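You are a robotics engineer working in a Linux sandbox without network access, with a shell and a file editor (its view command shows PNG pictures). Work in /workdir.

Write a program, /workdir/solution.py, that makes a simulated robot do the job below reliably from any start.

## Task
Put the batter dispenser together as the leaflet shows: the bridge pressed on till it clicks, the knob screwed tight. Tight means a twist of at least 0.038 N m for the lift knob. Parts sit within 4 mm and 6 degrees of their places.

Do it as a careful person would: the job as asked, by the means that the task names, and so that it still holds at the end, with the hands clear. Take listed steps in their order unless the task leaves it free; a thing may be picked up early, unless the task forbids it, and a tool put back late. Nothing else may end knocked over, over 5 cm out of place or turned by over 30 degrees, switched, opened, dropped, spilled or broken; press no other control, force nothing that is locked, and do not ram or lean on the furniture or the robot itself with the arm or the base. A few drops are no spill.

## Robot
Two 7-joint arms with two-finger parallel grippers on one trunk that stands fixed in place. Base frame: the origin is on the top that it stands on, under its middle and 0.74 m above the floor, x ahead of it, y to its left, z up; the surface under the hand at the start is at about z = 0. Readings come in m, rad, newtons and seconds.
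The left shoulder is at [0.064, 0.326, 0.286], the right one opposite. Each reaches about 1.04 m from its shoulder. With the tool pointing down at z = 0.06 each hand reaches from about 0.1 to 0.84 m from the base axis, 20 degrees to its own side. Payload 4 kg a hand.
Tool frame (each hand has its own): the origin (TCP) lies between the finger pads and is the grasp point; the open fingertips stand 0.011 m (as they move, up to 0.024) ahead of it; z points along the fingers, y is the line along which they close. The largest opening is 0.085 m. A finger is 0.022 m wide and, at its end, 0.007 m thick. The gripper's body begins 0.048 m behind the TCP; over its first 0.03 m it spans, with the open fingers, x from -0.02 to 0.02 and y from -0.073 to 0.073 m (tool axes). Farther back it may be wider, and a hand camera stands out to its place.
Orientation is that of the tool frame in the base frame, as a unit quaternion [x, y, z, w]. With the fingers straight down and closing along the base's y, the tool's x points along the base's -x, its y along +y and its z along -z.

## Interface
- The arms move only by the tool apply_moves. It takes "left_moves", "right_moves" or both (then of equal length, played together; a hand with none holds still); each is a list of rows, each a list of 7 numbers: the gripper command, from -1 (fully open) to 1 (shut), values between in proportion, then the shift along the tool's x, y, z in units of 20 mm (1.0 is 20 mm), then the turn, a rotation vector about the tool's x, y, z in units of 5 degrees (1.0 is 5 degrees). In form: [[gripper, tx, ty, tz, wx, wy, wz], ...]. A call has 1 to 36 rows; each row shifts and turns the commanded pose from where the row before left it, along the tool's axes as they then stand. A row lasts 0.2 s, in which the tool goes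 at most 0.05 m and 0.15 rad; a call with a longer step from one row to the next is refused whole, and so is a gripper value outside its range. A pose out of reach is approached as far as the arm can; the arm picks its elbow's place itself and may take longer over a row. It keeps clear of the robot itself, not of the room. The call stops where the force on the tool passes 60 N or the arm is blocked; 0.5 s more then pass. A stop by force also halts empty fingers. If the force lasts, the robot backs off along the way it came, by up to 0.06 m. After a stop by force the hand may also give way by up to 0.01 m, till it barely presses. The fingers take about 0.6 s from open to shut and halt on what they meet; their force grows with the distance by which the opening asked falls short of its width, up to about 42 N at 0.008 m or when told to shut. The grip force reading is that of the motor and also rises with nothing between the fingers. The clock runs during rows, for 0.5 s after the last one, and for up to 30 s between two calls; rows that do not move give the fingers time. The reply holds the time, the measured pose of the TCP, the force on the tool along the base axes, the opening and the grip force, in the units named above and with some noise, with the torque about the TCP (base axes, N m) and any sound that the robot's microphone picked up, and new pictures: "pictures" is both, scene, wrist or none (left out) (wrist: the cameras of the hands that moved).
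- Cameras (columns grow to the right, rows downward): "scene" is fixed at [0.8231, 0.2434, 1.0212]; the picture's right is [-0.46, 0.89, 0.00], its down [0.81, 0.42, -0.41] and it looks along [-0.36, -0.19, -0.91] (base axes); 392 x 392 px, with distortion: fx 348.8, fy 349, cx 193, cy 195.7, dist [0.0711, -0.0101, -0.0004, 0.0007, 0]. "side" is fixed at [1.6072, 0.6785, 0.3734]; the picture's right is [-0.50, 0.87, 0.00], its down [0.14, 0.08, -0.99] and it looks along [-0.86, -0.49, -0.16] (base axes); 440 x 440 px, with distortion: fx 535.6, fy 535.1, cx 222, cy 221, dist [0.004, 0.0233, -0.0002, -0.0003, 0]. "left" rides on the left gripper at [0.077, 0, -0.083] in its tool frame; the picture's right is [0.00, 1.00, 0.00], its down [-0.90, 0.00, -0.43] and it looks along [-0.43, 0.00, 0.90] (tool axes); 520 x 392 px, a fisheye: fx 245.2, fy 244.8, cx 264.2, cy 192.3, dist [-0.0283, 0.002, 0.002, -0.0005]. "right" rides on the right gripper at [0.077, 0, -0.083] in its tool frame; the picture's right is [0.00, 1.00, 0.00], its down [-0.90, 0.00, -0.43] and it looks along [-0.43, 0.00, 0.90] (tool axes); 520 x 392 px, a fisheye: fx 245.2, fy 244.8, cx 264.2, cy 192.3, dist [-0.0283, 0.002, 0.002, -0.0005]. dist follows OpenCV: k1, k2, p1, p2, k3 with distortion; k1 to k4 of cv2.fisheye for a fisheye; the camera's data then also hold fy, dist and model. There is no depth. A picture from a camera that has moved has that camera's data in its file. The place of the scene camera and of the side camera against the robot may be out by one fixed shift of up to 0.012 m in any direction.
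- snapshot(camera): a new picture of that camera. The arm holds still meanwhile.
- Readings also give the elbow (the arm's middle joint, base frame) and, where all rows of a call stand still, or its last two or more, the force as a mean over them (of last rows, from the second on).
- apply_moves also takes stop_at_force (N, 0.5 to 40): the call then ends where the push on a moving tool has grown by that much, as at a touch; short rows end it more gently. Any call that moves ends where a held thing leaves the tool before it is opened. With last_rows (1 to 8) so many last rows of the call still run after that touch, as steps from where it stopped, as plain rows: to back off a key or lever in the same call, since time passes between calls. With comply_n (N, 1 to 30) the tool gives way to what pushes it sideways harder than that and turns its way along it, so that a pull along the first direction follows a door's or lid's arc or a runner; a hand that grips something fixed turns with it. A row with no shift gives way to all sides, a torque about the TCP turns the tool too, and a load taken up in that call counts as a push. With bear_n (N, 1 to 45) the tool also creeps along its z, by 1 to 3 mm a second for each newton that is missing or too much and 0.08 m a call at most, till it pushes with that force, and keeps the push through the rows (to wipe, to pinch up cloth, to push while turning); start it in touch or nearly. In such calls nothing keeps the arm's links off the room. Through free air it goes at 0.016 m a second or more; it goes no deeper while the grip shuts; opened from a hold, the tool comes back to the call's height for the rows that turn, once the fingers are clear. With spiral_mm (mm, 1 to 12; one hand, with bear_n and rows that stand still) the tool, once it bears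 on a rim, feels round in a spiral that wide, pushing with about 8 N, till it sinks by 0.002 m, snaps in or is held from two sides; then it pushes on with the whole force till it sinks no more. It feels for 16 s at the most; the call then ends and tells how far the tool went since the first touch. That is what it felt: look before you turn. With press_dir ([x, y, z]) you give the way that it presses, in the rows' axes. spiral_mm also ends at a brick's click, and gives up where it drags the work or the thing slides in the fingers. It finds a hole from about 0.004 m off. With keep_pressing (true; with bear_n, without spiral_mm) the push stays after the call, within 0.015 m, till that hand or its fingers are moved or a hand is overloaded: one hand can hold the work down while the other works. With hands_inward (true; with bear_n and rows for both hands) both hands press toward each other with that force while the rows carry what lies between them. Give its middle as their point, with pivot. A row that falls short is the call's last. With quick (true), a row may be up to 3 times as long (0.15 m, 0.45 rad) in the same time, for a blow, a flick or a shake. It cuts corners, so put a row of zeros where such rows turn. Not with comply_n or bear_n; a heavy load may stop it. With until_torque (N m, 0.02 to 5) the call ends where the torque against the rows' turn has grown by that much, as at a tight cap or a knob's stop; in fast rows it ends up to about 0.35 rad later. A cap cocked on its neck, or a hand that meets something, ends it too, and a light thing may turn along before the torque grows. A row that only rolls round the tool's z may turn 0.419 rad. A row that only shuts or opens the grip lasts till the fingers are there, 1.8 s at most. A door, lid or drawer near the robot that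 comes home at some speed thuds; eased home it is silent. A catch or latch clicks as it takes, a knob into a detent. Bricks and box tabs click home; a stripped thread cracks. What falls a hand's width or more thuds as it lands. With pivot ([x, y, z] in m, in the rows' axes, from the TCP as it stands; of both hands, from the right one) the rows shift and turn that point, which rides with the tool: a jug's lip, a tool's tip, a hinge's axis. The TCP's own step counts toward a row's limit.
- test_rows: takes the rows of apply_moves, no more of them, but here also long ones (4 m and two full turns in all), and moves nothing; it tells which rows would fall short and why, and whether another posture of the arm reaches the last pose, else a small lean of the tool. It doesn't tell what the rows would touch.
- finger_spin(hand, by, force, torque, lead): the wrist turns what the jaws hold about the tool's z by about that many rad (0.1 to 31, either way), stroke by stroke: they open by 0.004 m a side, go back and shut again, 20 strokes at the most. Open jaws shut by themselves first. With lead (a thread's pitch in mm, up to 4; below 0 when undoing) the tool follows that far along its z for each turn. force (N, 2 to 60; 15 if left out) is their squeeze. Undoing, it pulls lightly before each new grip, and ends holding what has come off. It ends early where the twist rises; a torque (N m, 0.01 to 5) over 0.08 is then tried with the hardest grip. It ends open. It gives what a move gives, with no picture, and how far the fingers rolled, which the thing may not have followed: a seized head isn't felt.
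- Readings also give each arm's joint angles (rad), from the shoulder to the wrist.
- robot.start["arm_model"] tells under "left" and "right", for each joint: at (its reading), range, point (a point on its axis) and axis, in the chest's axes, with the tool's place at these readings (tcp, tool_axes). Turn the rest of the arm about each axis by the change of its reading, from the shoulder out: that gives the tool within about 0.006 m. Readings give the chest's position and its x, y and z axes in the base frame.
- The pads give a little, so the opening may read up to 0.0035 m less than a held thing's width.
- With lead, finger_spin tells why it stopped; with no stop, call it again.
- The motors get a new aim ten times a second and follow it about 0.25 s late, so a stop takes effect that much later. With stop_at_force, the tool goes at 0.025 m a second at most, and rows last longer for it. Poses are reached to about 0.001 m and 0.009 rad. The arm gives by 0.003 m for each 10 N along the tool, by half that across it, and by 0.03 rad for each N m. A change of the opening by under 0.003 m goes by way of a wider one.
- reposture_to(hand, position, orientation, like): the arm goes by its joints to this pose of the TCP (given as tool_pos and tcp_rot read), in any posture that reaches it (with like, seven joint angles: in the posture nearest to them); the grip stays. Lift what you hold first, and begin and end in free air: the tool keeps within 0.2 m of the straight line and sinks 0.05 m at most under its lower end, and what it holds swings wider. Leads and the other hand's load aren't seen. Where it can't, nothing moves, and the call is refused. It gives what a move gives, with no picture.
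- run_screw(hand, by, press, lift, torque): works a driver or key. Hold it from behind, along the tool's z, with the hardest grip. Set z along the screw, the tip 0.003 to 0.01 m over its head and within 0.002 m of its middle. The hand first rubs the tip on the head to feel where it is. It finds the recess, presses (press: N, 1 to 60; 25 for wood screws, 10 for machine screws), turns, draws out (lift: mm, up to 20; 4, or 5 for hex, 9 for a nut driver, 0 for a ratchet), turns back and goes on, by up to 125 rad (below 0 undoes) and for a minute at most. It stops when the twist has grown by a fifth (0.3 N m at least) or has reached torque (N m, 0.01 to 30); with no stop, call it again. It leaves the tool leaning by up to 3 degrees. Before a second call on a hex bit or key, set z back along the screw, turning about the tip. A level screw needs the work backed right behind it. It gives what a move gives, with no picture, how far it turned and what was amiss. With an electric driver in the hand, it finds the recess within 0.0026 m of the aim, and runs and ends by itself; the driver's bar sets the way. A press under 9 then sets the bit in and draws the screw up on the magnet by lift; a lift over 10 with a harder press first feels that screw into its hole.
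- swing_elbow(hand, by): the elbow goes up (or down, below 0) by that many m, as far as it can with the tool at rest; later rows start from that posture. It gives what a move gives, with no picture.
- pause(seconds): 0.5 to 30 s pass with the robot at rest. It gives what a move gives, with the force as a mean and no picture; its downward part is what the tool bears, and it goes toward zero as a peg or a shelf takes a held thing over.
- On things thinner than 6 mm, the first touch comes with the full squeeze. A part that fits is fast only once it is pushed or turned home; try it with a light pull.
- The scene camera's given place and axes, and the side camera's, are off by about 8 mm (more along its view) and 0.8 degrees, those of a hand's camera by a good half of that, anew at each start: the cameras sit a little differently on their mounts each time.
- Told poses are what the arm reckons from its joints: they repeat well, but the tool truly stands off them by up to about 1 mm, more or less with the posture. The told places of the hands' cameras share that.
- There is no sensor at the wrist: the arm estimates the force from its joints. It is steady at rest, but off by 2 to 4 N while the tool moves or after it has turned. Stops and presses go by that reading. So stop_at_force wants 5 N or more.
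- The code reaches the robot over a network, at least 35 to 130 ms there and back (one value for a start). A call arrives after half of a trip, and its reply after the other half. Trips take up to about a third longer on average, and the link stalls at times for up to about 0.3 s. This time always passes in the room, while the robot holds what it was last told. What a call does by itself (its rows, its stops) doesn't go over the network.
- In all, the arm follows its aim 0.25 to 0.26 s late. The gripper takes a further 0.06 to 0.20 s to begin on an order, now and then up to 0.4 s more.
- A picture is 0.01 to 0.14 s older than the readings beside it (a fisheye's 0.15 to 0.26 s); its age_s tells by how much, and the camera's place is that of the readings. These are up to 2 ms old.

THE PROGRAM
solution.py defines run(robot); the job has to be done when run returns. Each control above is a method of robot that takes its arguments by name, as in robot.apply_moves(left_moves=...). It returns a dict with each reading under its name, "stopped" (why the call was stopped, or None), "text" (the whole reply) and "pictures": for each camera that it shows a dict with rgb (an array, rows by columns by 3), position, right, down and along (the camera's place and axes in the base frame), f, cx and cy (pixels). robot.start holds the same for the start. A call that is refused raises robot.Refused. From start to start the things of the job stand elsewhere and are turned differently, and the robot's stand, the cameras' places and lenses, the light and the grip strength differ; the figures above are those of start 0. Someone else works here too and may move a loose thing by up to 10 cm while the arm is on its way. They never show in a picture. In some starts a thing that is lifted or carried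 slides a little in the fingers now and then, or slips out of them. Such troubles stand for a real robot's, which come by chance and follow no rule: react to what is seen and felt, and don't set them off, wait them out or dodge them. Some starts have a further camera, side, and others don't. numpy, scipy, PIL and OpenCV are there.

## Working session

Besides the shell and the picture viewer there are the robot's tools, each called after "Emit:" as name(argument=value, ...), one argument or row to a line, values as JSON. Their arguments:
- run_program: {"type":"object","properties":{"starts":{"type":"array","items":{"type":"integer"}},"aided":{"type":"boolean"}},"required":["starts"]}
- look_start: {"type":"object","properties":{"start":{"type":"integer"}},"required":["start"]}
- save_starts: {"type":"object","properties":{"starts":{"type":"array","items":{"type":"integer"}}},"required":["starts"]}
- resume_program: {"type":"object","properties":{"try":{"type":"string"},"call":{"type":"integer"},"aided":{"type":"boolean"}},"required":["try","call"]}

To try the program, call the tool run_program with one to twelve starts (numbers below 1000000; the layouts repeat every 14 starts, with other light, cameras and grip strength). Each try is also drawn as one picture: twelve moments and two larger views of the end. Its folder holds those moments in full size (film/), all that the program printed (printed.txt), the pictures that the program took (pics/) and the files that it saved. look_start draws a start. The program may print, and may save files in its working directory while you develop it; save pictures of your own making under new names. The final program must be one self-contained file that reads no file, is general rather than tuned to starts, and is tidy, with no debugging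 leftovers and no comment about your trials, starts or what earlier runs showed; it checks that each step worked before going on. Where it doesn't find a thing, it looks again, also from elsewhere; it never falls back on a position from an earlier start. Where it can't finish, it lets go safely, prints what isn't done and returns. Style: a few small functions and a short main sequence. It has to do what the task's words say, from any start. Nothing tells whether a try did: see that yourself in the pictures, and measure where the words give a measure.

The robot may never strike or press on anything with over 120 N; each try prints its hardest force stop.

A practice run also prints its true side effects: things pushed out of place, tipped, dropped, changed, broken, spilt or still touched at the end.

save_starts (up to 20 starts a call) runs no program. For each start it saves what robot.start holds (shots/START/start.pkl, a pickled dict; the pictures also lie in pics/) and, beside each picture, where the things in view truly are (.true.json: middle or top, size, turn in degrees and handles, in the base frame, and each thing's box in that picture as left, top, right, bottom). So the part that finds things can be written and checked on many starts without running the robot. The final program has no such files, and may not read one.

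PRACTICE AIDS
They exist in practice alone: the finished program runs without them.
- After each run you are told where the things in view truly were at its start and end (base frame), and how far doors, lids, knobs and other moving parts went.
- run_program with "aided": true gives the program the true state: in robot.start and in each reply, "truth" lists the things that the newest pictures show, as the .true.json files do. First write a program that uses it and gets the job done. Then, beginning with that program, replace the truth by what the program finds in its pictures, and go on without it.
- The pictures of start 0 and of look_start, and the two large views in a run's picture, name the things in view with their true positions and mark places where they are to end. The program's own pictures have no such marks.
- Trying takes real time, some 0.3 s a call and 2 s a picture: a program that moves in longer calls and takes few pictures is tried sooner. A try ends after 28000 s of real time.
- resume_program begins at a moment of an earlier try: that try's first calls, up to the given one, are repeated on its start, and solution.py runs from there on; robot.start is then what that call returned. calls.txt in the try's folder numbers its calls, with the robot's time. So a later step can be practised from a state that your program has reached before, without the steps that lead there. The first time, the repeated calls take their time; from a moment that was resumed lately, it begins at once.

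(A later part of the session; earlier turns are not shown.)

View /workdir/runs/035_start44/film.png

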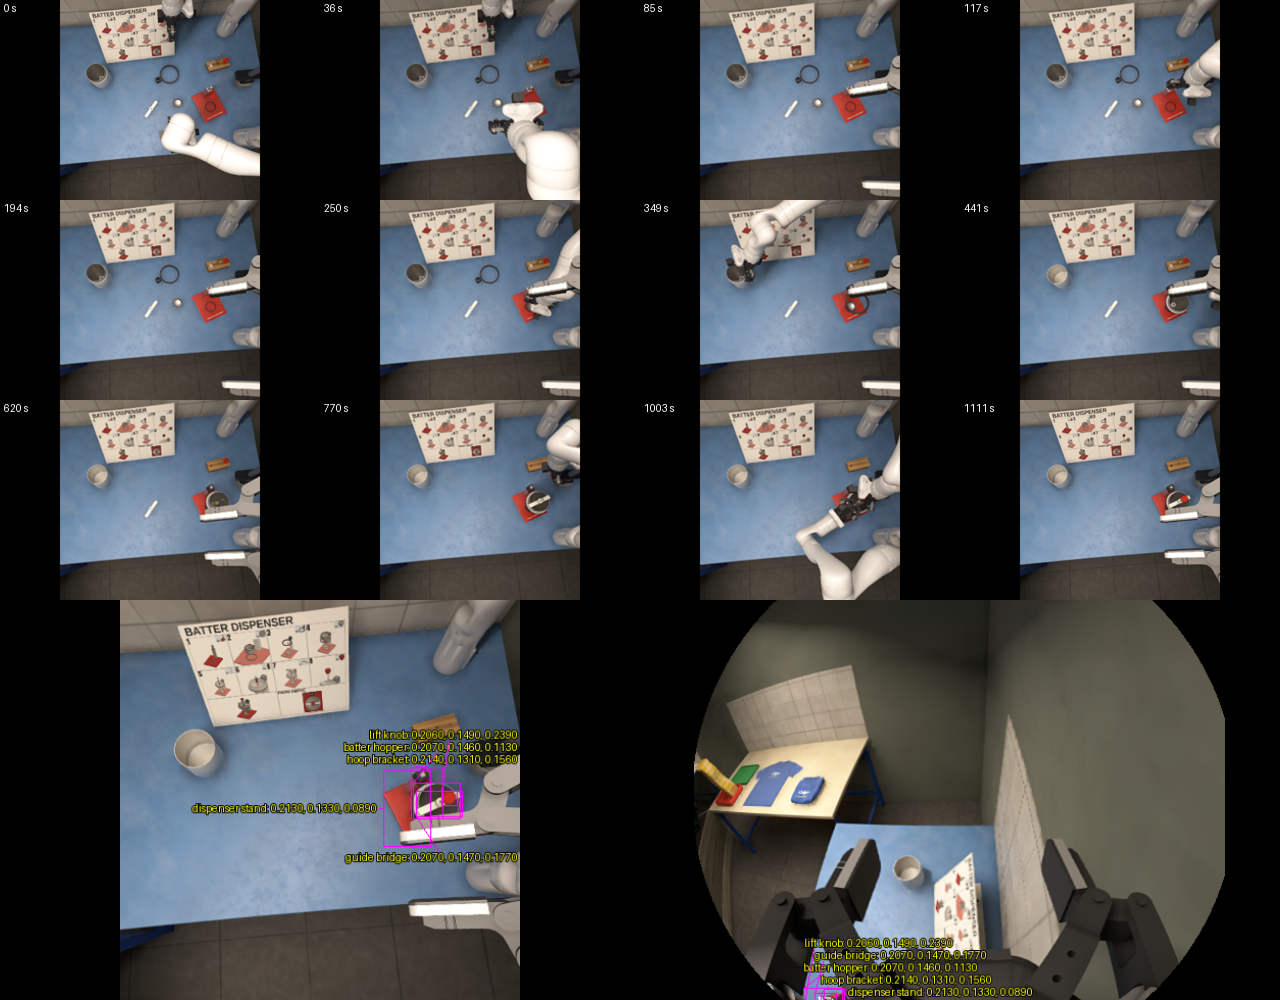

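```bash
cd /workdir; wc -l dev/p1.py dev/p2.py dev/p3.py dev/tail.py; cat dev/build.sh; cat dev/p1.py
```

```text
  441 dev/p1.py
  199 dev/p2.py
  733 dev/p3.py
  102 dev/tail.py
 1475 total
cd /workdir/dev && cat p1.py p2.py p3.py tail.py > ../solution.py && echo "RESUME = ${1:-None}; ${2:-pass}" >> ../solution.py && python -B -c "import ast;ast.parse(open('../solution.py').read())"
"""Puts the batter dispenser together, guided by the two hand cameras."""
import re
from contextlib import suppress
from dataclasses import dataclass, field
from itertools import product

import cv2
import numpy as np
from numpy.linalg import inv, norm
from scipy.spatial import Delaunay, cKDTree
from scipy.spatial.transform import Rotation

X, Y, Z = np.eye(3)
ROUND = np.arange(24) * np.pi / 12
RANDOM = np.random.default_rng(0)
AWKWARD, HOPELESS = 100, 300  # costs of a grip that is to be avoided, and of one that is never tried


class Trouble(Exception):
    """A step did not work out, and may be tried again."""


class Failure(Exception):
    """The job cannot go on."""


# ---------------------------------------------------------------- geometry

def pose(position=(0, 0, 0), rotation=(0, 0, 0)):
    T = np.eye(4)
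    T[:3, :3] = Rotation.from_rotvec(rotation).as_matrix()
    T[:3, 3] = position
    return T


def turn(T):
    return Rotation.from_matrix(T[:3, :3]).as_rotvec()


def spin(angle):
    c, s = np.cos(angle), np.sin(angle)
    return np.array([[c, -s, 0, 0], [s, c, 0, 0], [0, 0, 1, 0], [0, 0, 0, 1]])


def pitch(angle):
    c, s = np.cos(angle), np.sin(angle)
    return np.array([[c, 0, s, 0], [0, 1, 0, 0], [-s, 0, c, 0], [0, 0, 0, 1]])


def lifted(T, height):
    return pose(Z * height) @ T


def backed(T, distance):
    return T @ pose(-Z * distance)


def carry(T, points):
    return points @ T[:3, :3].T + T[:3, 3]


def between(start, end, steps):
    way = inv(start) @ end
    return [start @ pose(way[:3, 3] * f, turn(way) * f) for f in np.linspace(0, 1, steps + 1)]


def heading(T):
    return np.arctan2(T[1, 0] - T[0, 1], T[0, 0] + T[1, 1])


def lean(T):
    return np.arccos(np.clip(T[2, 2], -1, 1))


def unit(v):
    return v / (norm(v, axis=-1, keepdims=True) + 1e-12)


def tool(position, yaw, tilt=0.0):
    """Fingers down with the camera toward yaw; tilt swings them toward the camera's side."""
    return pose(position, Z * yaw) @ np.diag([1, -1, -1, 1]) @ pitch(tilt)


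def pads(position, yaw, tilt=0.0):
    """The tool pose that has the middle of the finger pads at this position."""
    return tool(position, yaw, tilt) @ pose(-0.012 * Z)


def overhang(tilt):
    """How far the fingers reach down below the middle of their pads."""
    return 0.012 * np.cos(tilt) + 0.011 * abs(np.sin(tilt))


def lying(height, degrees):
    return pose(Z * height) @ pitch(np.radians(degrees))


# ------------------------------------------------------------------- parts
# An edge is sampled as rows of: point, direction, and the normals of its two faces.

def line(p, q, first, second, step=0.006):
    p, q = np.array(p, float), np.array(q, float)
    n = max(3, int(norm(q - p) / step))
    points = p + np.outer((np.arange(n) + 1) / (n + 1), q - p)
    return np.stack(np.broadcast_arrays(points, unit(q - p), first, second), 1)


def circle(radius, z, side=1, face=1):
    n = int(np.clip(radius * 1600, 20, 56))
    a = np.arange(n) * 2 * np.pi / n
    out = np.c_[np.cos(a), np.sin(a), np.zeros(n)]
    return np.stack(np.broadcast_arrays(out * radius + Z * z, np.cross(Z, out), out * side, Z * face), 1)


def frame(hx, hy, z, y=0.0, side=1, face=1):
    half, middle = np.array([hx, hy, 0]), np.array([0, y, z])
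    return np.concatenate([line(middle + (out - np.cross(Z, out)) * half, middle + (out + np.cross(Z, out)) * half,
                                out * side, Z * face, min(0.006, max(hx, hy) / 4.6)) for out in (X, Y, -X, -Y)])


def box(hx, hy, low, high, y=0.0):
    corners = [line([i * hx, y + j * hy, low], [i * hx, y + j * hy, high], i * X, j * Y)
               for i in (-1, 1) for j in (-1, 1) if high - low > 0.015]
    return np.concatenate([frame(hx, hy, high, y), frame(hx, hy, low, y, face=-1), *corners])


def flanks(eye, radius, low, high, flare=0.0):
    """The two outline edges of an upright cylinder or cone as seen from eye."""
    toward, cosine = unit(eye * [1, 1, 0]), (radius + flare * (eye[2] - low)) / np.hypot(*eye[:2])
    outs = [spin(s * np.arccos(np.clip(cosine, -1, 1)))[:3, :3] @ toward for s in (-1, 1)]
    facing = toward * (abs(cosine) < 1 or not flare)
    return np.concatenate([line(out * radius + Z * low, out * (radius + flare * (high - low)) + Z * high, facing, facing, 0.003)
                           for out in outs])


@dataclass(eq=False, repr=False)
class Part:
    """A thing's shape and handling, in its own frame: origin under its axis, z up."""
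    name: str
    lines: list
    tubes: list = field(default_factory=list)   # radius, low, high, and for a cone how much it widens
    wall: tuple = ()                            # heights and radii along the wall of a vessel
    potted: bool = False                        # whether it may stand in something that hides its sides
    thin: bool = False                          # whether it hides no more of the table than its edges do
    rests: tuple = (lying(0, 0),)               # the ways it can lie on the table, most upright first
    aliases: tuple = ()                         # other poses that have much the same outline
    leans: tuple = ()                           # angles at which it may catch when it falls onto its seat
    pivot: float = 0.0                          # height of the point that it then tips about
    spins: object = (0.0,)                      # turns that leave it looking the same
    grips: list = field(default_factory=list)   # y, lowest fingertip height, yaw of the hand
    tilts: tuple = (0, 15, 30, 45)
    waist: float = 0.0                          # height at which it is taken once it has tipped over
    width: float = 0.0
    pull: float = 0.02                          # how far it must rise to come free where it lies
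    seat: float = 0.0                           # height of its foot in the finished dispenser

    def edges(self, eye=(0.3, 0, 0.3), upright=False):
        return np.concatenate(self.lines + [flanks(np.array(eye), *tube) for tube in self.tubes if not (upright and self.potted)])

    def shows(self, edges, eye):
        """Which of the edge samples can be seen from eye."""
        points, sight = edges[:, 0], unit(eye - edges[:, 0])
        shown = np.einsum("nij,nj->ni", edges[:, 2:], sight).max(1) > 0.03
        if self.wall:
            x, y, z = (points + sight * np.arange(0, 0.13, 0.002)[:, None, None]).T
            inside = np.hypot(x, y) < np.interp(z, *self.wall)
            return shown & ~(np.diff(inside) & (z[:, 1:] > 0) & (z[:, 1:] < self.wall[0][-1])).any(1)
        for radius, low, _ in self.tubes:
            crossing = points + sight * ((low - points[:, 2]) / np.maximum(sight[:, 2], 1e-3))[:, None]
            shown &= (points[:, 2] >= low) | (np.hypot(*crossing.T[:2]) >= radius)
        return shown

    def hides(self, T, grid):
        """Which points of a level grid the part hides from above."""
        points = carry(T, self.edges()[:, 0])[:, :2]
        if self.thin:
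            return cKDTree(points).query(grid[..., :2], distance_upper_bound=0.01)[0] < 0.0035
        return Delaunay(np.r_[points, [T[:2, 3]]]).find_simplex(grid[..., :2]) >= 0

    def alike(self, T):
        return [T @ spin(angle) for angle in self.spins]

    def nearest(self, T, other):
        """Of the poses that look like T, the one that is least turned from the other."""
        return min(self.alike(T), key=lambda U: norm(turn(inv(other) @ U)))

    def holds(self, T):
        """Tool poses, in its own frame, by which the part can be taken where it stands or lies."""
        if lean(T) < 0.7:
            return [pads([0, y, low + overhang(t)], yaw, t) for y, low, yaw in self.grips for t in np.radians(self.tilts)]
        rest = pitch(lean(T))
        floor = max(carry(rest, self.edges()[:, 0])[:, 2].min(), -T[2, 3])
        return [inv(rest) @ pads([x, y, max(z, floor + 0.001 + overhang(t))], yaw, t)
                for x, y, z in carry(rest, np.array([[0, grip[0], self.waist] for grip in self.grips]))
                for yaw in (0, np.pi) for t in np.radians((-35, -20, 0, 20, 45, 55))]


POST = 0.080
STAND = Part("stand",
             [box(0.070, 0.085, 0.001, 0.010, 0.015), circle(0.0309, 0.016), circle(0.0253, 0.016, -1),
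              box(0.0117, 0.0117, 0.012, 0.140, POST), frame(0.0052, 0.0052, 0.1785, POST)],
             aliases=tuple(pose(Y * 0.015, Z * angle) @ pose(Y * -0.015) for angle in ROUND[6::6]))
BLOCK = Part("block", [box(0.0649, 0.0298, 0, 0.026)], aliases=(spin(np.pi),))
POT = Part("pot", [circle(0.050, 0.020), circle(0.050, 0.075)])
CUP = Part("cup", [circle(0.0247, 0.030), circle(0.0247, 0, face=-1), circle(0.0238, 0.001, -1)], [(0.0247, 0, 0.030)],
           wall=((0, 0.030), (0.0243, 0.0243)), rests=(lying(0, 0), lying(0.0247, 90), lying(0.030, 180)),
           spins=ROUND, grips=[(0, 0.008, 0)], waist=0.019, width=0.050, seat=0.012)
HOOP = Part("hoop",
            [circle(0.059, 0.010), circle(0.051, 0.010, -1), circle(0.059, 0.002, face=-1), circle(0.051, 0.002, -1, -1),
             box(0.014, 0.014, 0, 0.034, POST), frame(0.0074, 0.0074, 0.034, POST, -1)],
            thin=True, aliases=tuple(map(spin, (-0.4, -0.2, 0.2, 0.4))),
            grips=[(POST, 0.011, yaw) for yaw in ROUND[::6]], width=0.028, seat=0.140)
HOPPER = Part("hopper", [circle(0.051, 0.120), circle(0.049, 0.120, -1), circle(0.0576, 0.097),
                         circle(0.013, 0.0205), circle(0.0055, 0.0205, -1)],
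              [(0.0064, 0, 0.014), (0.012, 0.018, 0.082, 0.58)], wall=((0.016, 0.018, 0.085, 0.120), (0.005, 0.0118, 0.050, 0.050)),
              potted=True, rests=(lying(0, 0), lying(0.008, 63)), aliases=tuple(map(pose, 0.025 * np.array([X, Y, -X, -Y]))),
              leans=(0.35, 0.7, 1.05, 1.4, 1.75, 2.1), pivot=0.09,
              spins=ROUND, grips=[(-0.050, 0.102, 0), (0.050, 0.102, 0)], tilts=(0, 15, 30, 45, 55),
              waist=0.117, width=0.005, pull=0.11, seat=0.053)
ROD = Part("rod", [circle(0.002, 0.176), circle(0.008, 0.078), circle(0.011, 0.019)],
           [(0.003, 0.038, 0.075), (0.003, 0.080, 0.175)],
           thin=True, rests=(lying(0.012, 93),), leans=(0.2, 0.4, 0.6),
           spins=ROUND, grips=[(0, 0.130, 0)], waist=0.145, width=0.006, pull=0.04, seat=0.057)
SPRING = Part("spring", [circle(0.006, 0.037), circle(0.006, 0, face=-1)], [(0.006, 0, 0.037)],
              rests=(lying(0, 0), lying(0.006, 90)),
              spins=ROUND, grips=[(0, 0.022, 0)], waist=0.026, width=0.012, pull=0.04, seat=0.135)
BRIDGE = Part("bridge", [frame(0.0557, 0.009, 0.016), circle(0.011, 0.027), circle(0.0033, 0.027, -1)], [(0.011, 0.016, 0.027)],
              spins=(0, np.pi), grips=[(0, 0.006, 0), (0, 0.0175, np.pi / 2)], width=0.021, seat=0.164)
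KNOB = Part("knob", [circle(0.012, 0.028), circle(0.0147, 0.0244), circle(0.0147, 0.013, face=-1), circle(0.009, 0, face=-1)],
            [(0.0147, 0.013, 0.0244)], rests=(lying(0, 0), lying(0.0147, 90), lying(0.028, 180)),
            spins=ROUND, grips=[(0, 0.010, 0)], waist=0.019, width=0.030, seat=0.231)
TIP = Part("rod's tip", [circle(0.0021, 0.176)], [(0.003, 0.138, 0.175)])
ORDER = (CUP, HOOP, HOPPER, ROD, SPRING, BRIDGE, KNOB)
ON_BLOCK = {KNOB: (0.042, 0, 0.026), SPRING: (0, 0, 0.026), ROD: (-0.042, 0, 0.008)}


# ------------------------------------------------------------------- robot

def beads(p, q, radius):
    """Spheres in a row, as x, y, z and radius."""
    n = int(norm(np.subtract(q, p)) / (0.8 * radius)) + 2
    return np.c_[np.linspace(p, q, n), np.full(n, radius)]


def gripper(opening):
    """Spheres that fill the hand, in the tool frame."""
    y = opening / 2 + 0.003
    return np.concatenate([
        *(beads([0, s * y, 0.013], [0, s * (y + 0.008), -0.025], 0.011) for s in (-1, 1)),
        beads([0, -0.045 - y / 6, -0.048], [0, 0.045 + y / 6, -0.048], 0.020), beads([0, -0.050, -0.080], [0, 0.050, -0.080], 0.022),
        beads([0, 0, -0.130], [0, 0, -0.310], 0.048), beads([0.085, 0, -0.100], [0.050, 0, -0.120], 0.025),
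        beads([-0.045, 0, -0.100], [-0.040, 0, -0.110], 0.025), beads([0.060, -0.030, -0.150], [0.060, 0.030, -0.150], 0.018)])


TRUNK = np.concatenate([box(0.105, 0.026, 0.090, 0.120)[:, 0] - 0.015 * X, line([0.02, 0, 0.12], [-0.13, 0, 0.74], X, X)[:, 0],
                        *(circle(0.055, z)[::2, 0] + [x, y, 0] for x, y, top in ((0, 0, 0.07), (0.06, 0.33, 0.3), (0.06, -0.33, 0.3))
                          for z in np.arange(0, top, 0.03))])
UPPER_ARM, FOREARM, WRIST = 0.4208, 0.3143, 0.3095
JOINT_ENDS = np.array([3.0, 2.15, 3.0, 2.48, 3.0, 2.0, 3.0])


def joint_triple(T, like, weight):
    """The turns about z, y and z that give T: of the two sets, the one whose (weighted) rolls are nearer to like."""
    return min(([np.arctan2(s * T[1, 2], s * T[0, 2]), s * lean(T), np.arctan2(s * T[2, 1], -s * T[2, 0])] for s in (1, -1)),
               key=lambda q: abs(q - like) @ [weight, 0, 1])


class Hand:
    def __init__(self, robot, name, clicks):
        self.robot, self.name, self.reply, self.clicks = robot, name, robot.start, clicks
        self.side = 1 if name == "left" else -1
        self.shoulder = np.array([0.06, 0.33 * self.side, 0.2857])
        self.signs = np.array([-self.side, 1, self.side, 1, self.side, 1, self.side])
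        self.other = None
        self.room = 0.345             # how far to its side no wall can be in the arm's way
        self.depth = 0.55             # and how far ahead
        self.command = -1.0
        self.mount = np.zeros(6)      # how the camera truly sits against its told place
        self.parked = False
        self.load = self.hold = None  # the part in the fingers, and the tool's pose in that part's frame

    def call(self, control, **arguments):
        """Gives the robot an order for this hand; tells why it was stopped, if it was."""
        self.reply = getattr(self.robot, control)(**arguments)
        self.clicks += re.findall("snap|pop", str(self.reply.get("heard")))
        if self.load and (self.read("grip_width") < 0.5 * self.load.width or "left the tool" in self.reply["text"]):
            part, self.load = self.load, None
            raise Trouble(f"the {part.name} slipped out")
        if "on something outside" in self.reply["text"]:
            raise Trouble(f"the {self.name} arm met something")
        return self.reply["stopped"]

    def read(self, key):
        return np.array(self.reply[f"{self.name}_{key}"])

    @property
    def pose(self):
        return pose(self.read("tool_pos"), Rotation.from_quat(self.read("tcp_rot")).as_rotvec())

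    def posture(self, T, like=np.zeros(7)):
        """Joint angles for a tool pose with the elbow up; for a level tool, as high as the room at its side allows."""
        w = T[:3, 3] - WRIST * T[:3, 2] - self.shoulder
        bend = np.arccos(np.clip((w @ w - UPPER_ARM ** 2 - FOREARM ** 2) / (2 * UPPER_ARM * FOREARM), -1, 1))
        along = spin(np.arctan2(w[1], w[0])) @ pitch(np.arctan2(np.hypot(*w[:2]), w[2]))
        rise = pitch(-np.arctan2(FOREARM * np.sin(bend), UPPER_ARM + FOREARM * np.cos(bend)))
        for swivel in np.arange(0, 0.85, 0.05):
            upper = along @ spin(self.side * swivel) @ rise
            if T[2, 2] < -0.5 or self.side * (self.shoulder[1] + UPPER_ARM * upper[1, 2]) < self.room:
                break
        wrist, like = inv(upper @ pitch(bend)) @ T @ spin(np.pi), like * self.signs
        return self.signs * [*joint_triple(upper, like[:3], 0.5), bend, *joint_triple(wrist, like[4:], 1.5)]

    def frames(self, q):
        """The poses of the elbow, the wrist and the tool at these joint angles."""
        q = q * self.signs
        elbow = pose(self.shoulder) @ spin(q[0]) @ pitch(q[1]) @ spin(q[2]) @ pose(UPPER_ARM * Z)
        wrist = elbow @ pitch(q[3]) @ pose(FOREARM * Z)
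        return elbow, wrist, wrist @ spin(q[4]) @ pitch(q[5]) @ spin(q[6] + np.pi) @ pose(WRIST * Z)

    def limbs(self, q):
        """Points along the arm, from the shoulder to the back of the hand."""
        elbow, wrist, T = self.frames(q)
        joints = np.array([self.shoulder, elbow[:3, 3], wrist[:3, 3], carry(T, -0.15 * Z)])
        return np.linspace(joints[:-1], joints[1:], 8, axis=1).reshape(-1, 3)

    def bulge(self, T):
        """How far the arm sticks out, ahead and sideways, beyond both the hand and the room that is known."""
        farthest = (self.limbs(self.posture(T))[:, :2] * [1, self.side]).max(0)
        return farthest - np.maximum([self.depth, self.room], T[:2, 3] * [1, self.side])

    def strain(self, T):
        """Zero where the arm is at ease, large toward the ends of its joints and where it bulges."""
        q = abs(self.posture(T))
        over = [8 * (q[0] - 1.45), 0.7 - q[3], 2 * (q[3] - 2.25), q[4] - 2.5, 0.45 - q[5], 2 * (q[5] - 1.8),
                2 * (q[6] - 2.7), *(100 * self.bulge(T))]
        return 10 * np.maximum(over, 0).sum() + HOPELESS * (not 0.15 < q[3] < 2.5)

    def within_reach(self, T):
        """The pose, moved level and leaned till the elbow is not straight, folded or bulging, nor the wrist overbent."""
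        out = unit((T[:3, 3] - WRIST * T[:3, 2] - self.shoulder) * [1, 1, 0])
        for _ in range(60):
            _, shoulder, _, elbow, _, wrist, roll = self.posture(T)
            if not 0.45 < elbow < 2.4 or (shoulder < 0 and self.bulge(T)[1] > 0.005):
                T = pose(out * 0.01 * np.sign(elbow - 1)) @ T
            elif abs(wrist) > 1.96:
                T = T @ spin(-self.side * roll) @ pitch(0.03 * np.sign(wrist)) @ spin(self.side * roll)
            else:
                break
        return T

    def play(self, steps, **options):
        """Runs steps, each a pose relative to the last; tells why they were stopped, if they were."""
        rows = [[self.command, *(T[:3, 3] / 0.02).tolist(), *(np.degrees(turn(T)) / 5).tolist()] for T in steps]
        for i in range(0, len(rows), 36):
            if self.call("apply_moves", **{f"{self.name}_moves": rows[i:i + 36]}, **options):
                break
        return self.reply["stopped"]

    def move(self, T, step=0.03, **options):
        """Goes straight to a pose, in steps of at most this length."""
        way = inv(self.pose) @ T
        path = between(self.pose, T, int(max(norm(way[:3, 3]) / step, norm(turn(way)) / 0.13)) + 1)
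        return self.play([inv(a) @ b for a, b in zip(path, path[1:])], **options)

    def settle(self, T):
        """Takes out what is left of the way to a pose."""
        for _ in range(2):
            if norm((self.pose - T)[:3, 3]) > 0.0004:
                self.move(T)

    def grip(self, opening):
        self.command = float(np.clip(1 - 2 * opening / 0.085, -1, 1))
        self.play([pose()])
        return float(self.read("grip_width"))

    def route(self, goal):
        """Postures that lead to the goal, bent so that the arm keeps in the known room, high, and off the robot."""
        start = self.read("joint angles")
        robot = cKDTree(np.r_[TRUNK[TRUNK[:, 2] > 0.3], self.other.limbs(self.other.read("joint angles"))])

        def excess(q):
            points = np.r_[self.limbs(q)[4:], self.frames(q)[2][None, :3, 3]]
            x, y, z = points.T
            return np.array([x.max() - self.depth, (y * self.side).max() - self.room, -0.15 - x.min(),
                             0.42 + 0.13 * bool(self.load) - z.min(), 0.2 - robot.query(points)[0].min()])

        allowed = np.max([np.zeros(5), excess(start), excess(goal)], 0) + 0.01
        bends = RANDOM.normal(0, 0.4, (150, 7)) * np.linspace(0, 1.5, 150)[:, None]
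        along = np.linspace(0, 1, 17)[:, None]
        routes = np.clip(start + along * (goal - start) + bends[:, None] * np.sin(np.pi * along), -JOINT_ENDS, JOINT_ENDS)
        best = np.inf, routes[0]
        for bend, route in zip(bends, routes):
            if 0.02 * norm(bend) < best[0]:
                cost = 0.02 * norm(bend) + np.maximum(np.max([excess(q) for q in route], 0) - allowed, 0).sum()
                best = min(best, (cost, route), key=lambda choice: choice[0])
        return best[1]

    def hop(self, route, T):
        """Follows a route of postures to a pose, in pieces that are near enough to straight."""
        tips = np.array([self.frames(q)[2][:3, 3] for q in route])
        plain = np.array([self.frames(q)[2][:3, 3] for q in np.linspace(route[0], route[-1], len(route))])
        straight = np.linspace(tips[0], tips[-1], len(route))
        if (abs(route - np.linspace(route[0], route[-1], len(route))).max() < 0.1
                and norm(plain - straight, axis=1).max() < 0.14 and plain[:, 2].min() > straight[:, 2].min() - 0.03):
            with suppress(self.robot.Refused):
                return self.call("reposture_to", hand=self.name, position=T[:3, 3].tolist(), like=route[-1].tolist(),
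                                 orientation=Rotation.from_matrix(T[:3, :3]).as_quat().tolist())
        if len(route) == 2:
            return self.move(T)
        half = len(route) // 2
        self.hop(route[:half + 1], self.frames(route[half])[2])
        return self.hop(route[half:], T)

    def swing(self, T, onward=None):
        """Goes by the joints to a pose in free air, in a posture that suits the onward pose."""
        self.parked = False
        for _ in range(2):
            self.hop(self.route(self.posture(T, self.posture(T if onward is None else onward))), T)
            if abs(self.pose - T).max() < 0.04:
                return
        raise Trouble(f"the {self.name} arm found no way")

    def rise(self, height):
        if self.pose[2, 3] < height - 0.01:
            self.move(self.within_reach(lifted(self.pose, height - self.pose[2, 3])))

    def travel(self, T, height=0.32):
        """Goes to a pose over everything that stands on the table."""
        self.rise(height)
        self.swing(self.within_reach(lifted(T, max(0, height - T[2, 3]))), T)
        return self.move(T, stop_at_force=12)

    def park(self):
        if not self.parked:
            self.rise(0.32)
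            self.swing(tool([0.44, 0.30 * self.side, 0.88], 0, 1.2))
            self.parked = True

    def look(self):
        self.call("pause", seconds=0.5)
        return View(self, self.robot.snapshot(camera=self.name)["pictures"][self.name])
```

```bash
cd /workdir; cat dev/p2.py; cat dev/tail.py
```

```text
# ------------------------------------------------------------------ vision

def sample(image, pixels, outside=0.0):
    pixels = pixels.astype(np.float32)
    return cv2.remap(image, pixels[..., 0], pixels[..., 1], cv2.INTER_LINEAR, borderValue=(outside,) * 3)


def chroma(image):
    return image / (image.sum(-1, keepdims=True) + 1e-3) - 1 / 3


class View:
    """One picture of a hand camera, with a mask of the pixels that the hand does not cover."""

    def __init__(self, hand, picture):
        self.hand, self.lens, self.tool = hand, picture, hand.pose
        axes = np.array([picture["right"], picture["down"], picture["along"]]).T
        self.told = pose(picture["position"], Rotation.from_matrix(axes).as_rotvec())
        self.image = cv2.GaussianBlur(picture["rgb"].astype(np.float32), (0, 0), 0.7)
        rows, columns = np.indices(self.image.shape[:2])
        self.clear = np.uint8((np.hypot(columns - picture["cx"], rows - picture["cy"]) < 0.98 * picture["f"]))
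        self.clear[:3] = self.clear[-3:] = 0
        self.grain = 2 + 2 * np.median(norm(np.diff(self.image, axis=1), axis=2)[self.clear[:, 1:] > 0])
        y = hand.read("grip_width") / 2
        for side in (-1, 1):
            for corners in ([(y, 0.024), (y + 0.008, 0.024), (y, -0.020), (y + 0.016, -0.020)],
                            [(y, -0.016), (y + 0.022, -0.012), (0.005, -0.055), (0.075, -0.055)],
                            [(0, -0.045), (0.075, -0.055), (0, -0.080), (0.075, -0.080)]):
                points = [(x * (0.012 if z > -0.03 else 0.022), side * v, z) for v, z in corners for x in (-1, 1)]
                self.clear = self.without(carry(self.tool, np.array(points)), self.clear)
        self.free = self.clear        # less what the hand holds
        self.known = np.zeros_like(self.clear)  # the edges of other things than the one that is sought

    def camera(self, change=np.zeros(6)):
        mount = self.hand.mount + change
        return self.told @ pose(mount[:3], mount[3:])

    def project(self, points, camera=None):
        camera = self.camera() if camera is None else camera
        p = (points - camera[:3, 3]) @ camera[:3, :3]
        angle = np.arctan2(np.hypot(p[..., 0], p[..., 1]), p[..., 2])
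        radius = angle * np.polyval([*self.lens["dist"][::-1], 1], angle ** 2)
        return unit(p[..., :2]) * radius[..., None] * [self.lens["f"], self.lens["fy"]] + [self.lens["cx"], self.lens["cy"]]

    def without(self, points, mask):
        """The mask less what a body with these corner points covers."""
        hull = cv2.convexHull(np.int32(self.project(points).round()))
        return cv2.polylines(cv2.fillConvexPoly(mask.copy(), hull, 0), [hull], True, 0, 3)

    def hide(self, part, T):
        """Takes what a held part covers out of the free pixels."""
        points = carry(T, part.edges()[:, 0])
        for piece in cKDTree(points).query_ball_point(points[::2], 0.015) if part.thin else [slice(None)]:
            self.free = self.without(points[piece], self.free)

    def slopes(self, pixels, normals, offsets):
        """How steeply the colour changes across each edge sample, at these offsets from it."""
        spots = pixels[:, None] + offsets[:, None] * normals[:, None]
        step = 0.5 * normals[:, None]
        return norm(sample(self.image, spots + step) - sample(self.image, spots - step), axis=2) / self.grain


def ground(middle, half, step):
    return np.stack(np.meshgrid(*(c + np.arange(-half, half + step / 2, step) for c in middle[:2]), [0.0], indexing="ij"), -1)[:, :, 0]


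def top_view(views, grid):
    """For each view: the chroma at the grid's points, and how well the view shows them."""
    colours, weights = [], []
    for view in views:
        pixels, sight = view.project(grid), view.camera()[:3, 3] - grid
        colours.append(chroma(sample(view.image, pixels)))
        weights.append(sample(view.clear, pixels) * np.maximum(sight[..., 2], 0) / norm(sight, axis=-1) ** 2)
    return np.array(colours), np.array(weights)


def bare_colour(views):
    """The chroma of the table: the commonest tint in front of the robot that is not grey."""
    colours, weights = top_view(views, ground([0.3, 0], 0.25, 0.01))
    tints = colours[(weights > 0) & (norm(colours, axis=-1) > 0.04)]
    return np.median(tints[unit(tints) @ unit(np.median(tints, axis=0)) > 0.9], axis=0)


def cover(views, grid, table):
    """For each view: how unlike the bare table the grid's points look (0 to 1), and the weight of that."""
    colours, weights = top_view(views, grid)
    return np.clip(1.8 - 2.5 * colours @ table / (table @ table), 0, 1), weights


def outlines(part, rest, views, table, middle, half, count):
    """The poses at which the outline of the part, so resting, best matches what covers the table, best first."""
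    step = 0.004
    points = carry(rest, part.edges()[:, 0])
    rest = pose(-points.mean(0) * [1, 1, 0] * (lean(rest) > 0)) @ rest
    grid = ground(middle, half + 0.12, step) + Z * np.median(points[:, 2])
    covered, weights = cover(views, grid, table)
    covered = np.float32(((covered * weights).sum(0) + 0.05) / (weights.sum(0) + 0.1))
    patch = ground([0, 0], 0.152, step)
    yaws = np.arange(0, 2 * np.pi, np.pi / 24 if has_heading(part, rest) else 7)
    scores = []
    for yaw in yaws:
        inside = np.float32(part.hides(spin(yaw) @ rest, patch))
        blurred, wider = (cv2.dilate(inside, cv2.getStructuringElement(cv2.MORPH_ELLIPSE, (n, n)))
                          for n in ((3, 7) if part.thin else (5, 13)))
        around = wider - blurred
        scores.append(cv2.filter2D(covered, -1, inside / inside.sum() - (3 if part.thin else 1) * around / around.sum()))
    best, choice = np.max(scores, 0), np.argmax(scores, 0)
    best[abs(grid - middle)[..., :2].max(-1) > half] = -1
    found = []
    for _ in range(count):
        cell = np.unravel_index(best.argmax(), best.shape)
        found.append((best[cell], pose(grid[cell] * [1, 1, 0], Z * yaws[choice[cell]]) @ rest))
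        best[norm(grid - grid[cell], axis=-1) < 0.05] = -1
    return found


def has_heading(part, T):
    """Whether a turn about the vertical changes how the part looks."""
    return len(part.spins) < 3 or abs(T[2, 2]) < 0.8


def trace(view, layers, T, spread, mask):
    """The visible edge samples of layered parts at pose T: pixels, normals, and the pixel shift per unknown."""
    camera, rows = view.camera(), []
    for part, place in layers[::-1]:
        eye = carry(inv(T @ place), camera[:3, 3])
        edges = part.edges(eye, lean(T @ place) < 0.3)
        points = carry(place, edges[:, 0])
        shown = part.shows(edges, eye) & (sample(mask, view.project(carry(T, points))[None])[0] > 0)
        rows.append(np.stack([points, points + 1e-4 * edges[:, 1] @ place[:3, :3].T], 1)[shown])
        mask = view.without(carry(T, points), mask)
    points = np.concatenate(rows)
    pixels, ahead = np.moveaxis(view.project(carry(T, points)), 1, 0)
    normals = unit(ahead - pixels)[:, ::-1] * [1, -1]
    shifts = [view.project(carry(T @ pose(d[:3], d[3:6]), points[:, 0]), view.camera(d[6:])) - pixels
              for d in 1e-3 * np.diag(spread)[spread > 0]]
    return pixels, normals, 1e3 * np.einsum("knj,nj->nk", shifts, normals)


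def fit(views, layers, T, spread, carried=False):
    """Moves a pose till the parts' edges lie on those of the pictures.

    spread tells how far off it may be: its shift and turn, then (to calibrate) those of the camera.
    A carried pose is one in the tool frame. Gives the pose and the share of edges that were found.
    """
    attitude = pose(rotation=turn(T))
    T, layers = pose(T[:3, 3]), [(part, attitude @ place) for part, place in layers]
    spread = np.pad(np.array(spread, float), (0, 12 - len(spread)))
    total, random = np.zeros(np.count_nonzero(spread)), np.random.default_rng(0)
    for stage, reach in enumerate((16, 8, 2.5, 2, 1.5, 1.5)):
        offsets = np.arange(-reach, reach + 0.1, 0.5)
        slopes, shifts, known = [], [], []
        for view in views:
            pixels, normals, shift = trace(view, layers, view.tool @ T if carried else T, spread,
                                           view.clear if carried else view.free)
            if len(pixels):
                slopes.append(view.slopes(pixels, normals, offsets))
                shifts.append(shift)
                known.append(sample(view.known, pixels[None])[0])
        if sum(map(len, slopes)) < 12:
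            return T @ attitude, 0.0
        slopes, shifts = np.concatenate(slopes), np.concatenate(shifts)
        if stage < 2:
            step = best_trial(slopes, shifts, total, 0.3 ** stage, random)
        else:
            step, hits = least_squares(slopes, shifts, total, offsets)
        total += step
        change = np.zeros(12)
        change[spread > 0] = step * spread[spread > 0]
        T = T @ pose(change[:3], change[3:6])
        views[0].hand.mount += change[6:]
    return T @ attitude, np.mean(hits * (1 - 0.6 * np.concatenate(known)))


def best_trial(slopes, shifts, total, width, random):
    """The step, out of ever narrower random draws, that puts the most edge under the samples."""
    strength = np.float32(slopes ** 2 / (slopes ** 2 + 4))
    best, scatter = np.zeros(len(total)), width * np.eye(len(total))
    for blur in (2.5, 1.5, 1):
        soft = cv2.GaussianBlur(strength, (0, 1), blur)
        trials = best + np.r_[[0 * best], random.normal(size=(1500, len(best))) @ scatter]
        columns = np.clip(2 * trials @ shifts.T + slopes.shape[1] / 2, 0, slopes.shape[1] - 1).astype(int)
        merit = soft[np.arange(len(soft)), columns].mean(1) - 0.004 * ((total + trials) ** 2).sum(1)
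        ranked = trials[np.argsort(-merit)]
        best, scatter = ranked[0], np.linalg.cholesky(np.cov(ranked[:60].T) + 1e-6 * np.eye(len(best))).T
    return best


def least_squares(slopes, shifts, total, offsets):
    """The step that draws each sample to its nearest edge, and which samples lie on one."""
    before, here, after = slopes[:, :-2], slopes[:, 1:-1], slopes[:, 2:]
    places = offsets[1:-1] + 0.25 * (before - after) / np.minimum(before - 2 * here + after, -1e-6)
    weights = ((here >= before) & (here > after)) * np.clip(here - 0.7, 0, 2) / 2 / (1 + (2.5 * places / offsets[-1]) ** 2)
    nearest = np.arange(len(slopes)), weights.argmax(1)
    weight, place = weights[nearest], places[nearest]
    step = np.linalg.solve(shifts.T @ (shifts * weight[:, None]) + np.eye(len(total)), shifts.T @ (weight * place) - total)
    return step, weight > 0.1


# ======== development only ========
import pickle, time, collections
CLOCK = collections.Counter(last=time.time())
np.set_printoptions(precision=4, suppress=True, linewidth=170)
TRACE = []; DROP = []; DROPS = {}; LOG = []; TRUE = {}; TAG = ['']
NAMES = dict(stand='stand', cup='cup', bracket='hoop', hopper='hopper', rod='rod', spring='spring', bridge='bridge', knob='knob', block='block', leaflet='leaflet', pot='pot')
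def _truth(r):
    for t in r.get('truth') or []:
        n = NAMES.get(t['name'].split()[-1])
        if n: TRUE[n] = t
def true_pose(n):
    t = TRUE[n]
    return pose([*t['centre'][:2], t['foot_top_z'][0]], Z * np.radians(t['yaw'])) @ pose(Y * dict(stand=-.015, hoop=-.0175).get(n, 0))
import builtins
_out = open('dev.txt', 'w')
def say(*a): builtins.print(*a, file=_out, flush=True)
class Spy:
    def __init__(s, robot): s._r = robot; s.start = robot.start; s.Refused = robot.Refused; _truth(robot.start); s.last = None; s.n = 0
    def __getattr__(s, k):
        f = getattr(s._r, k)
        def call(**kw):
            t0 = time.time(); CLOCK['cpu'] += t0 - CLOCK['last']
            try: r = f(**kw)
            except s._r.Refused as e:
                say('   REFUSED', k, TAG[0], str(e)[:150], {a: np.round(b, 2) for a, b in kw.items() if a in ('position', 'like')}, s.last[kw.get('hand', 'left') + '_joint angles']); raise
            if k in ('apply_moves', 'reposture_to') and DROP:
                DROP[0] -= 1
                if DROP[0] == 0:
                    key = DROP[1] + '_moves'; DROP.clear(); s.n += 2
                    s._r.apply_moves(**{key: [[-1, 0, 0, 0, 0, 0, 0]]}); r = s._r.apply_moves(**{key: [[1, 0, 0, 0, 0, 0, 0]]}); say('   INJECTED DROP', r[key[:-5] + 'tool_pos'])
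            TRACE.append((s.n + 1, k, kw, {a: b for a, b in r.items() if a != 'pictures'}))
            s.n += 1; _truth(r); CLOCK['last'] = time.time(); kind = k + ' ' + ' '.join(a for a in kw if a in ('stop_at_force', 'bear_n')); CLOCK[kind] += time.time() - t0; CLOCK[kind + ' n'] += 1
            if k == 'snapshot' and kw['camera'] != 'scene':
                LOG.append((TAG[0], kw['camera'], r['pictures'][kw['camera']], {a: b for a, b in s.last.items() if a not in ('pictures', 'text')}, dict(TRUE)))
            elif k != 'snapshot':
                s.last = r
                extra = [l for l in r['text'].split('\n') if not l.startswith(('left_', 'right_', 'chest', 't:', 'left joints', 'right joints', 'stops so far', 'hardest press'))]
                if extra: say('   #%d %.0fs' % (s.n, r['t']), k, TAG[0], ' | '.join(extra)[:230])
            return r
        return call
def _err(T, part):
    n = part.name
    if n not in TRUE: return '?'
    if TRUE[n].get('tilt', 0) > 10:
        return 'ERR%s lean %.0f/%s' % ((1000 * (carry(T, Z * part.edges()[:, 0, 2].max() / 2) - TRUE[n]['centre'])).round(0), np.degrees(lean(T)), TRUE[n]['tilt'])
    U = true_pose(n); a = np.degrees(heading(T) - heading(U)); m = 360 / len(part.spins)
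    h = (TRUE[n]['foot_top_z'][1] - TRUE[n]['foot_top_z'][0]) / 2 * (part not in (STAND, HOOP, BLOCK))
    d = 1000 * (carry(T, Z * h) - carry(U, Z * h))
    return 'err(%.1f %.1f %.1f%s) tilt %.1f/%s' % (*d, ' %.1fd' % ((a + m / 2) % m - m / 2) if m > 100 else '', np.degrees(np.arccos(min(1, T[2, 2]))), TRUE[n].get('tilt'))
def note(tag, part, *a):
    TAG[0] = tag + ' ' + part.name
    if tag == 'plan':
        c = min(a[0], key=lambda c: c[0]); say('\nplan', part.name, c[1].name, 'cost %.1f tilt %.0f' % (c[0], np.degrees(np.arccos(-.99999 * c[2][2, 2]))))
    elif isinstance(a[0], Hand):
        h = a[0]; t = TRUE.get(part.name, {})
        if tag == 'gripped' and DROPS.get(part.name): DROP[:] = [DROPS[part.name].pop(0), h.name]
        say('%s %s #%d %.0fs' % (tag, part.name, SPY[0].n, h.reply['t']), h.name[0], h.read('tool_pos'), 'F', h.read('force'), 'M %.3f' % h.read('wrist_torque')[2], 'w', h.read('grip_width'), h.read('grasp_force'), 'true', t.get('centre'), t.get('foot_top_z'), t.get('yaw'), t.get('tilt'), *(('off', (1000 * (h.pose - a[1])[:3, 3]).round(1)) if len(a) > 1 else ()))
    else:
        say('%s %s #%d v%d' % (tag, part.name, SPY[0].n, len(LOG) - 1), '%.2f' % a[1], _err(a[0], part), *(('d', (1000 * (a[2][:3, 3] - Z * .012)).round(1), np.degrees(turn(a[2])).round(1)) if len(a) > 2 else ()))
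        NOTES.append((tag, part.name, len(LOG) - 1, a))
NOTES = []; SPY = []
PARTS = {p.name: p for p in (POT, STAND, BLOCK, CUP, HOOP, HOPPER, ROD, SPRING, BRIDGE, KNOB)}
STATES = {}; STOP = None
def print(*a): say('PRINT', *a); builtins.print(*a)
_recover = recover; _persevere = persevere; NOW = [None]
def recover(bench):
    say('   truth', TRUE.get(NOW[0])); _recover(bench); say('   truth', TRUE.get(NOW[0]))
def persevere(bench, step, *a):
    name = NOW[0] = a[0].name if a else step.__name__
    STATES[name] = dict(call=SPY[0].n, at={p.name: T for p, T in bench.at.items()}, riders={b.name: {p.name: T for p, T in r.items()} for b, r in bench.riders.items()},
        table=bench.table, clutter=np.array(bench.clutter.data), hands=[(h.mount.copy(), h.parked, h.command, h.room, h.depth) for h in bench.hands], clicks=list(bench.clicks))
    say('== %s from call %d' % (name, SPY[0].n))
    if name == STOP: raise SystemError('dev stop')
    return _persevere(bench, step, *a)
def restore(robot, run_, name):
    st = pickle.load(open('/workdir/runs/%s/states.pkl' % run_, 'rb'))[name]; robot.n = st['call']
    bench = Bench(robot); bench.at = {PARTS[n]: T for n, T in st['at'].items()}; bench.table = st['table']; bench.clutter = cKDTree(st['clutter'])
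    bench.riders = {PARTS[b]: {PARTS[n]: T for n, T in r.items()} for b, r in st['riders'].items()}
    for h, s in zip(bench.hands, st['hands']): h.mount, h.parked, h.command, h.room, h.depth = (*s, 1.0)[:5]
    bench.clicks += st.get('clicks', ['snap'] * (BRIDGE in bench.riders[STAND]))
    return bench
def resume(robot, run_, name):
    bench = restore(robot, run_, name)
    for part in ORDER[ORDER.index(PARTS[name]):] if name in PARTS else (): persevere(bench, mount, part)
    if name != 'square_up': persevere(bench, screw)
    persevere(bench, square_up)
    for hand in bench.hands: hand.park()
_run = run
def run(robot):
    SPY.append(Spy(robot)); t00 = time.time()
    if 'ANY' in DROPS:
        r = np.random.default_rng(int(robot.start['pictures']['scene']['rgb'].sum())); n = DROPS.pop('ANY')
        for name in r.choice(n[1:], n[0], replace=False): DROPS[str(name)] = [int(r.integers(2, 9))]
        say('drops', DROPS)
    try: resume(SPY[0], *RESUME) if RESUME else _run(SPY[0])
    except Exception as e:
        import traceback; say(traceback.format_exc()[-1200:]); say({n: (t['centre'], t['foot_top_z'], t['yaw'], t.get('tilt')) for n, t in TRUE.items()})
    finally:
        say('END #%d %.0fs cpu %.0f real %.0f' % (SPY[0].n, SPY[0].last['t'], CLOCK['cpu'], time.time() - t00), {k: round(v) for k, v in CLOCK.items() if k != 'last'})
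        for n, o in (('log', LOG), ('notes', NOTES), ('states', STATES), ('trace', TRACE)): pickle.dump(o, open(n + '.pkl', 'wb'))
```

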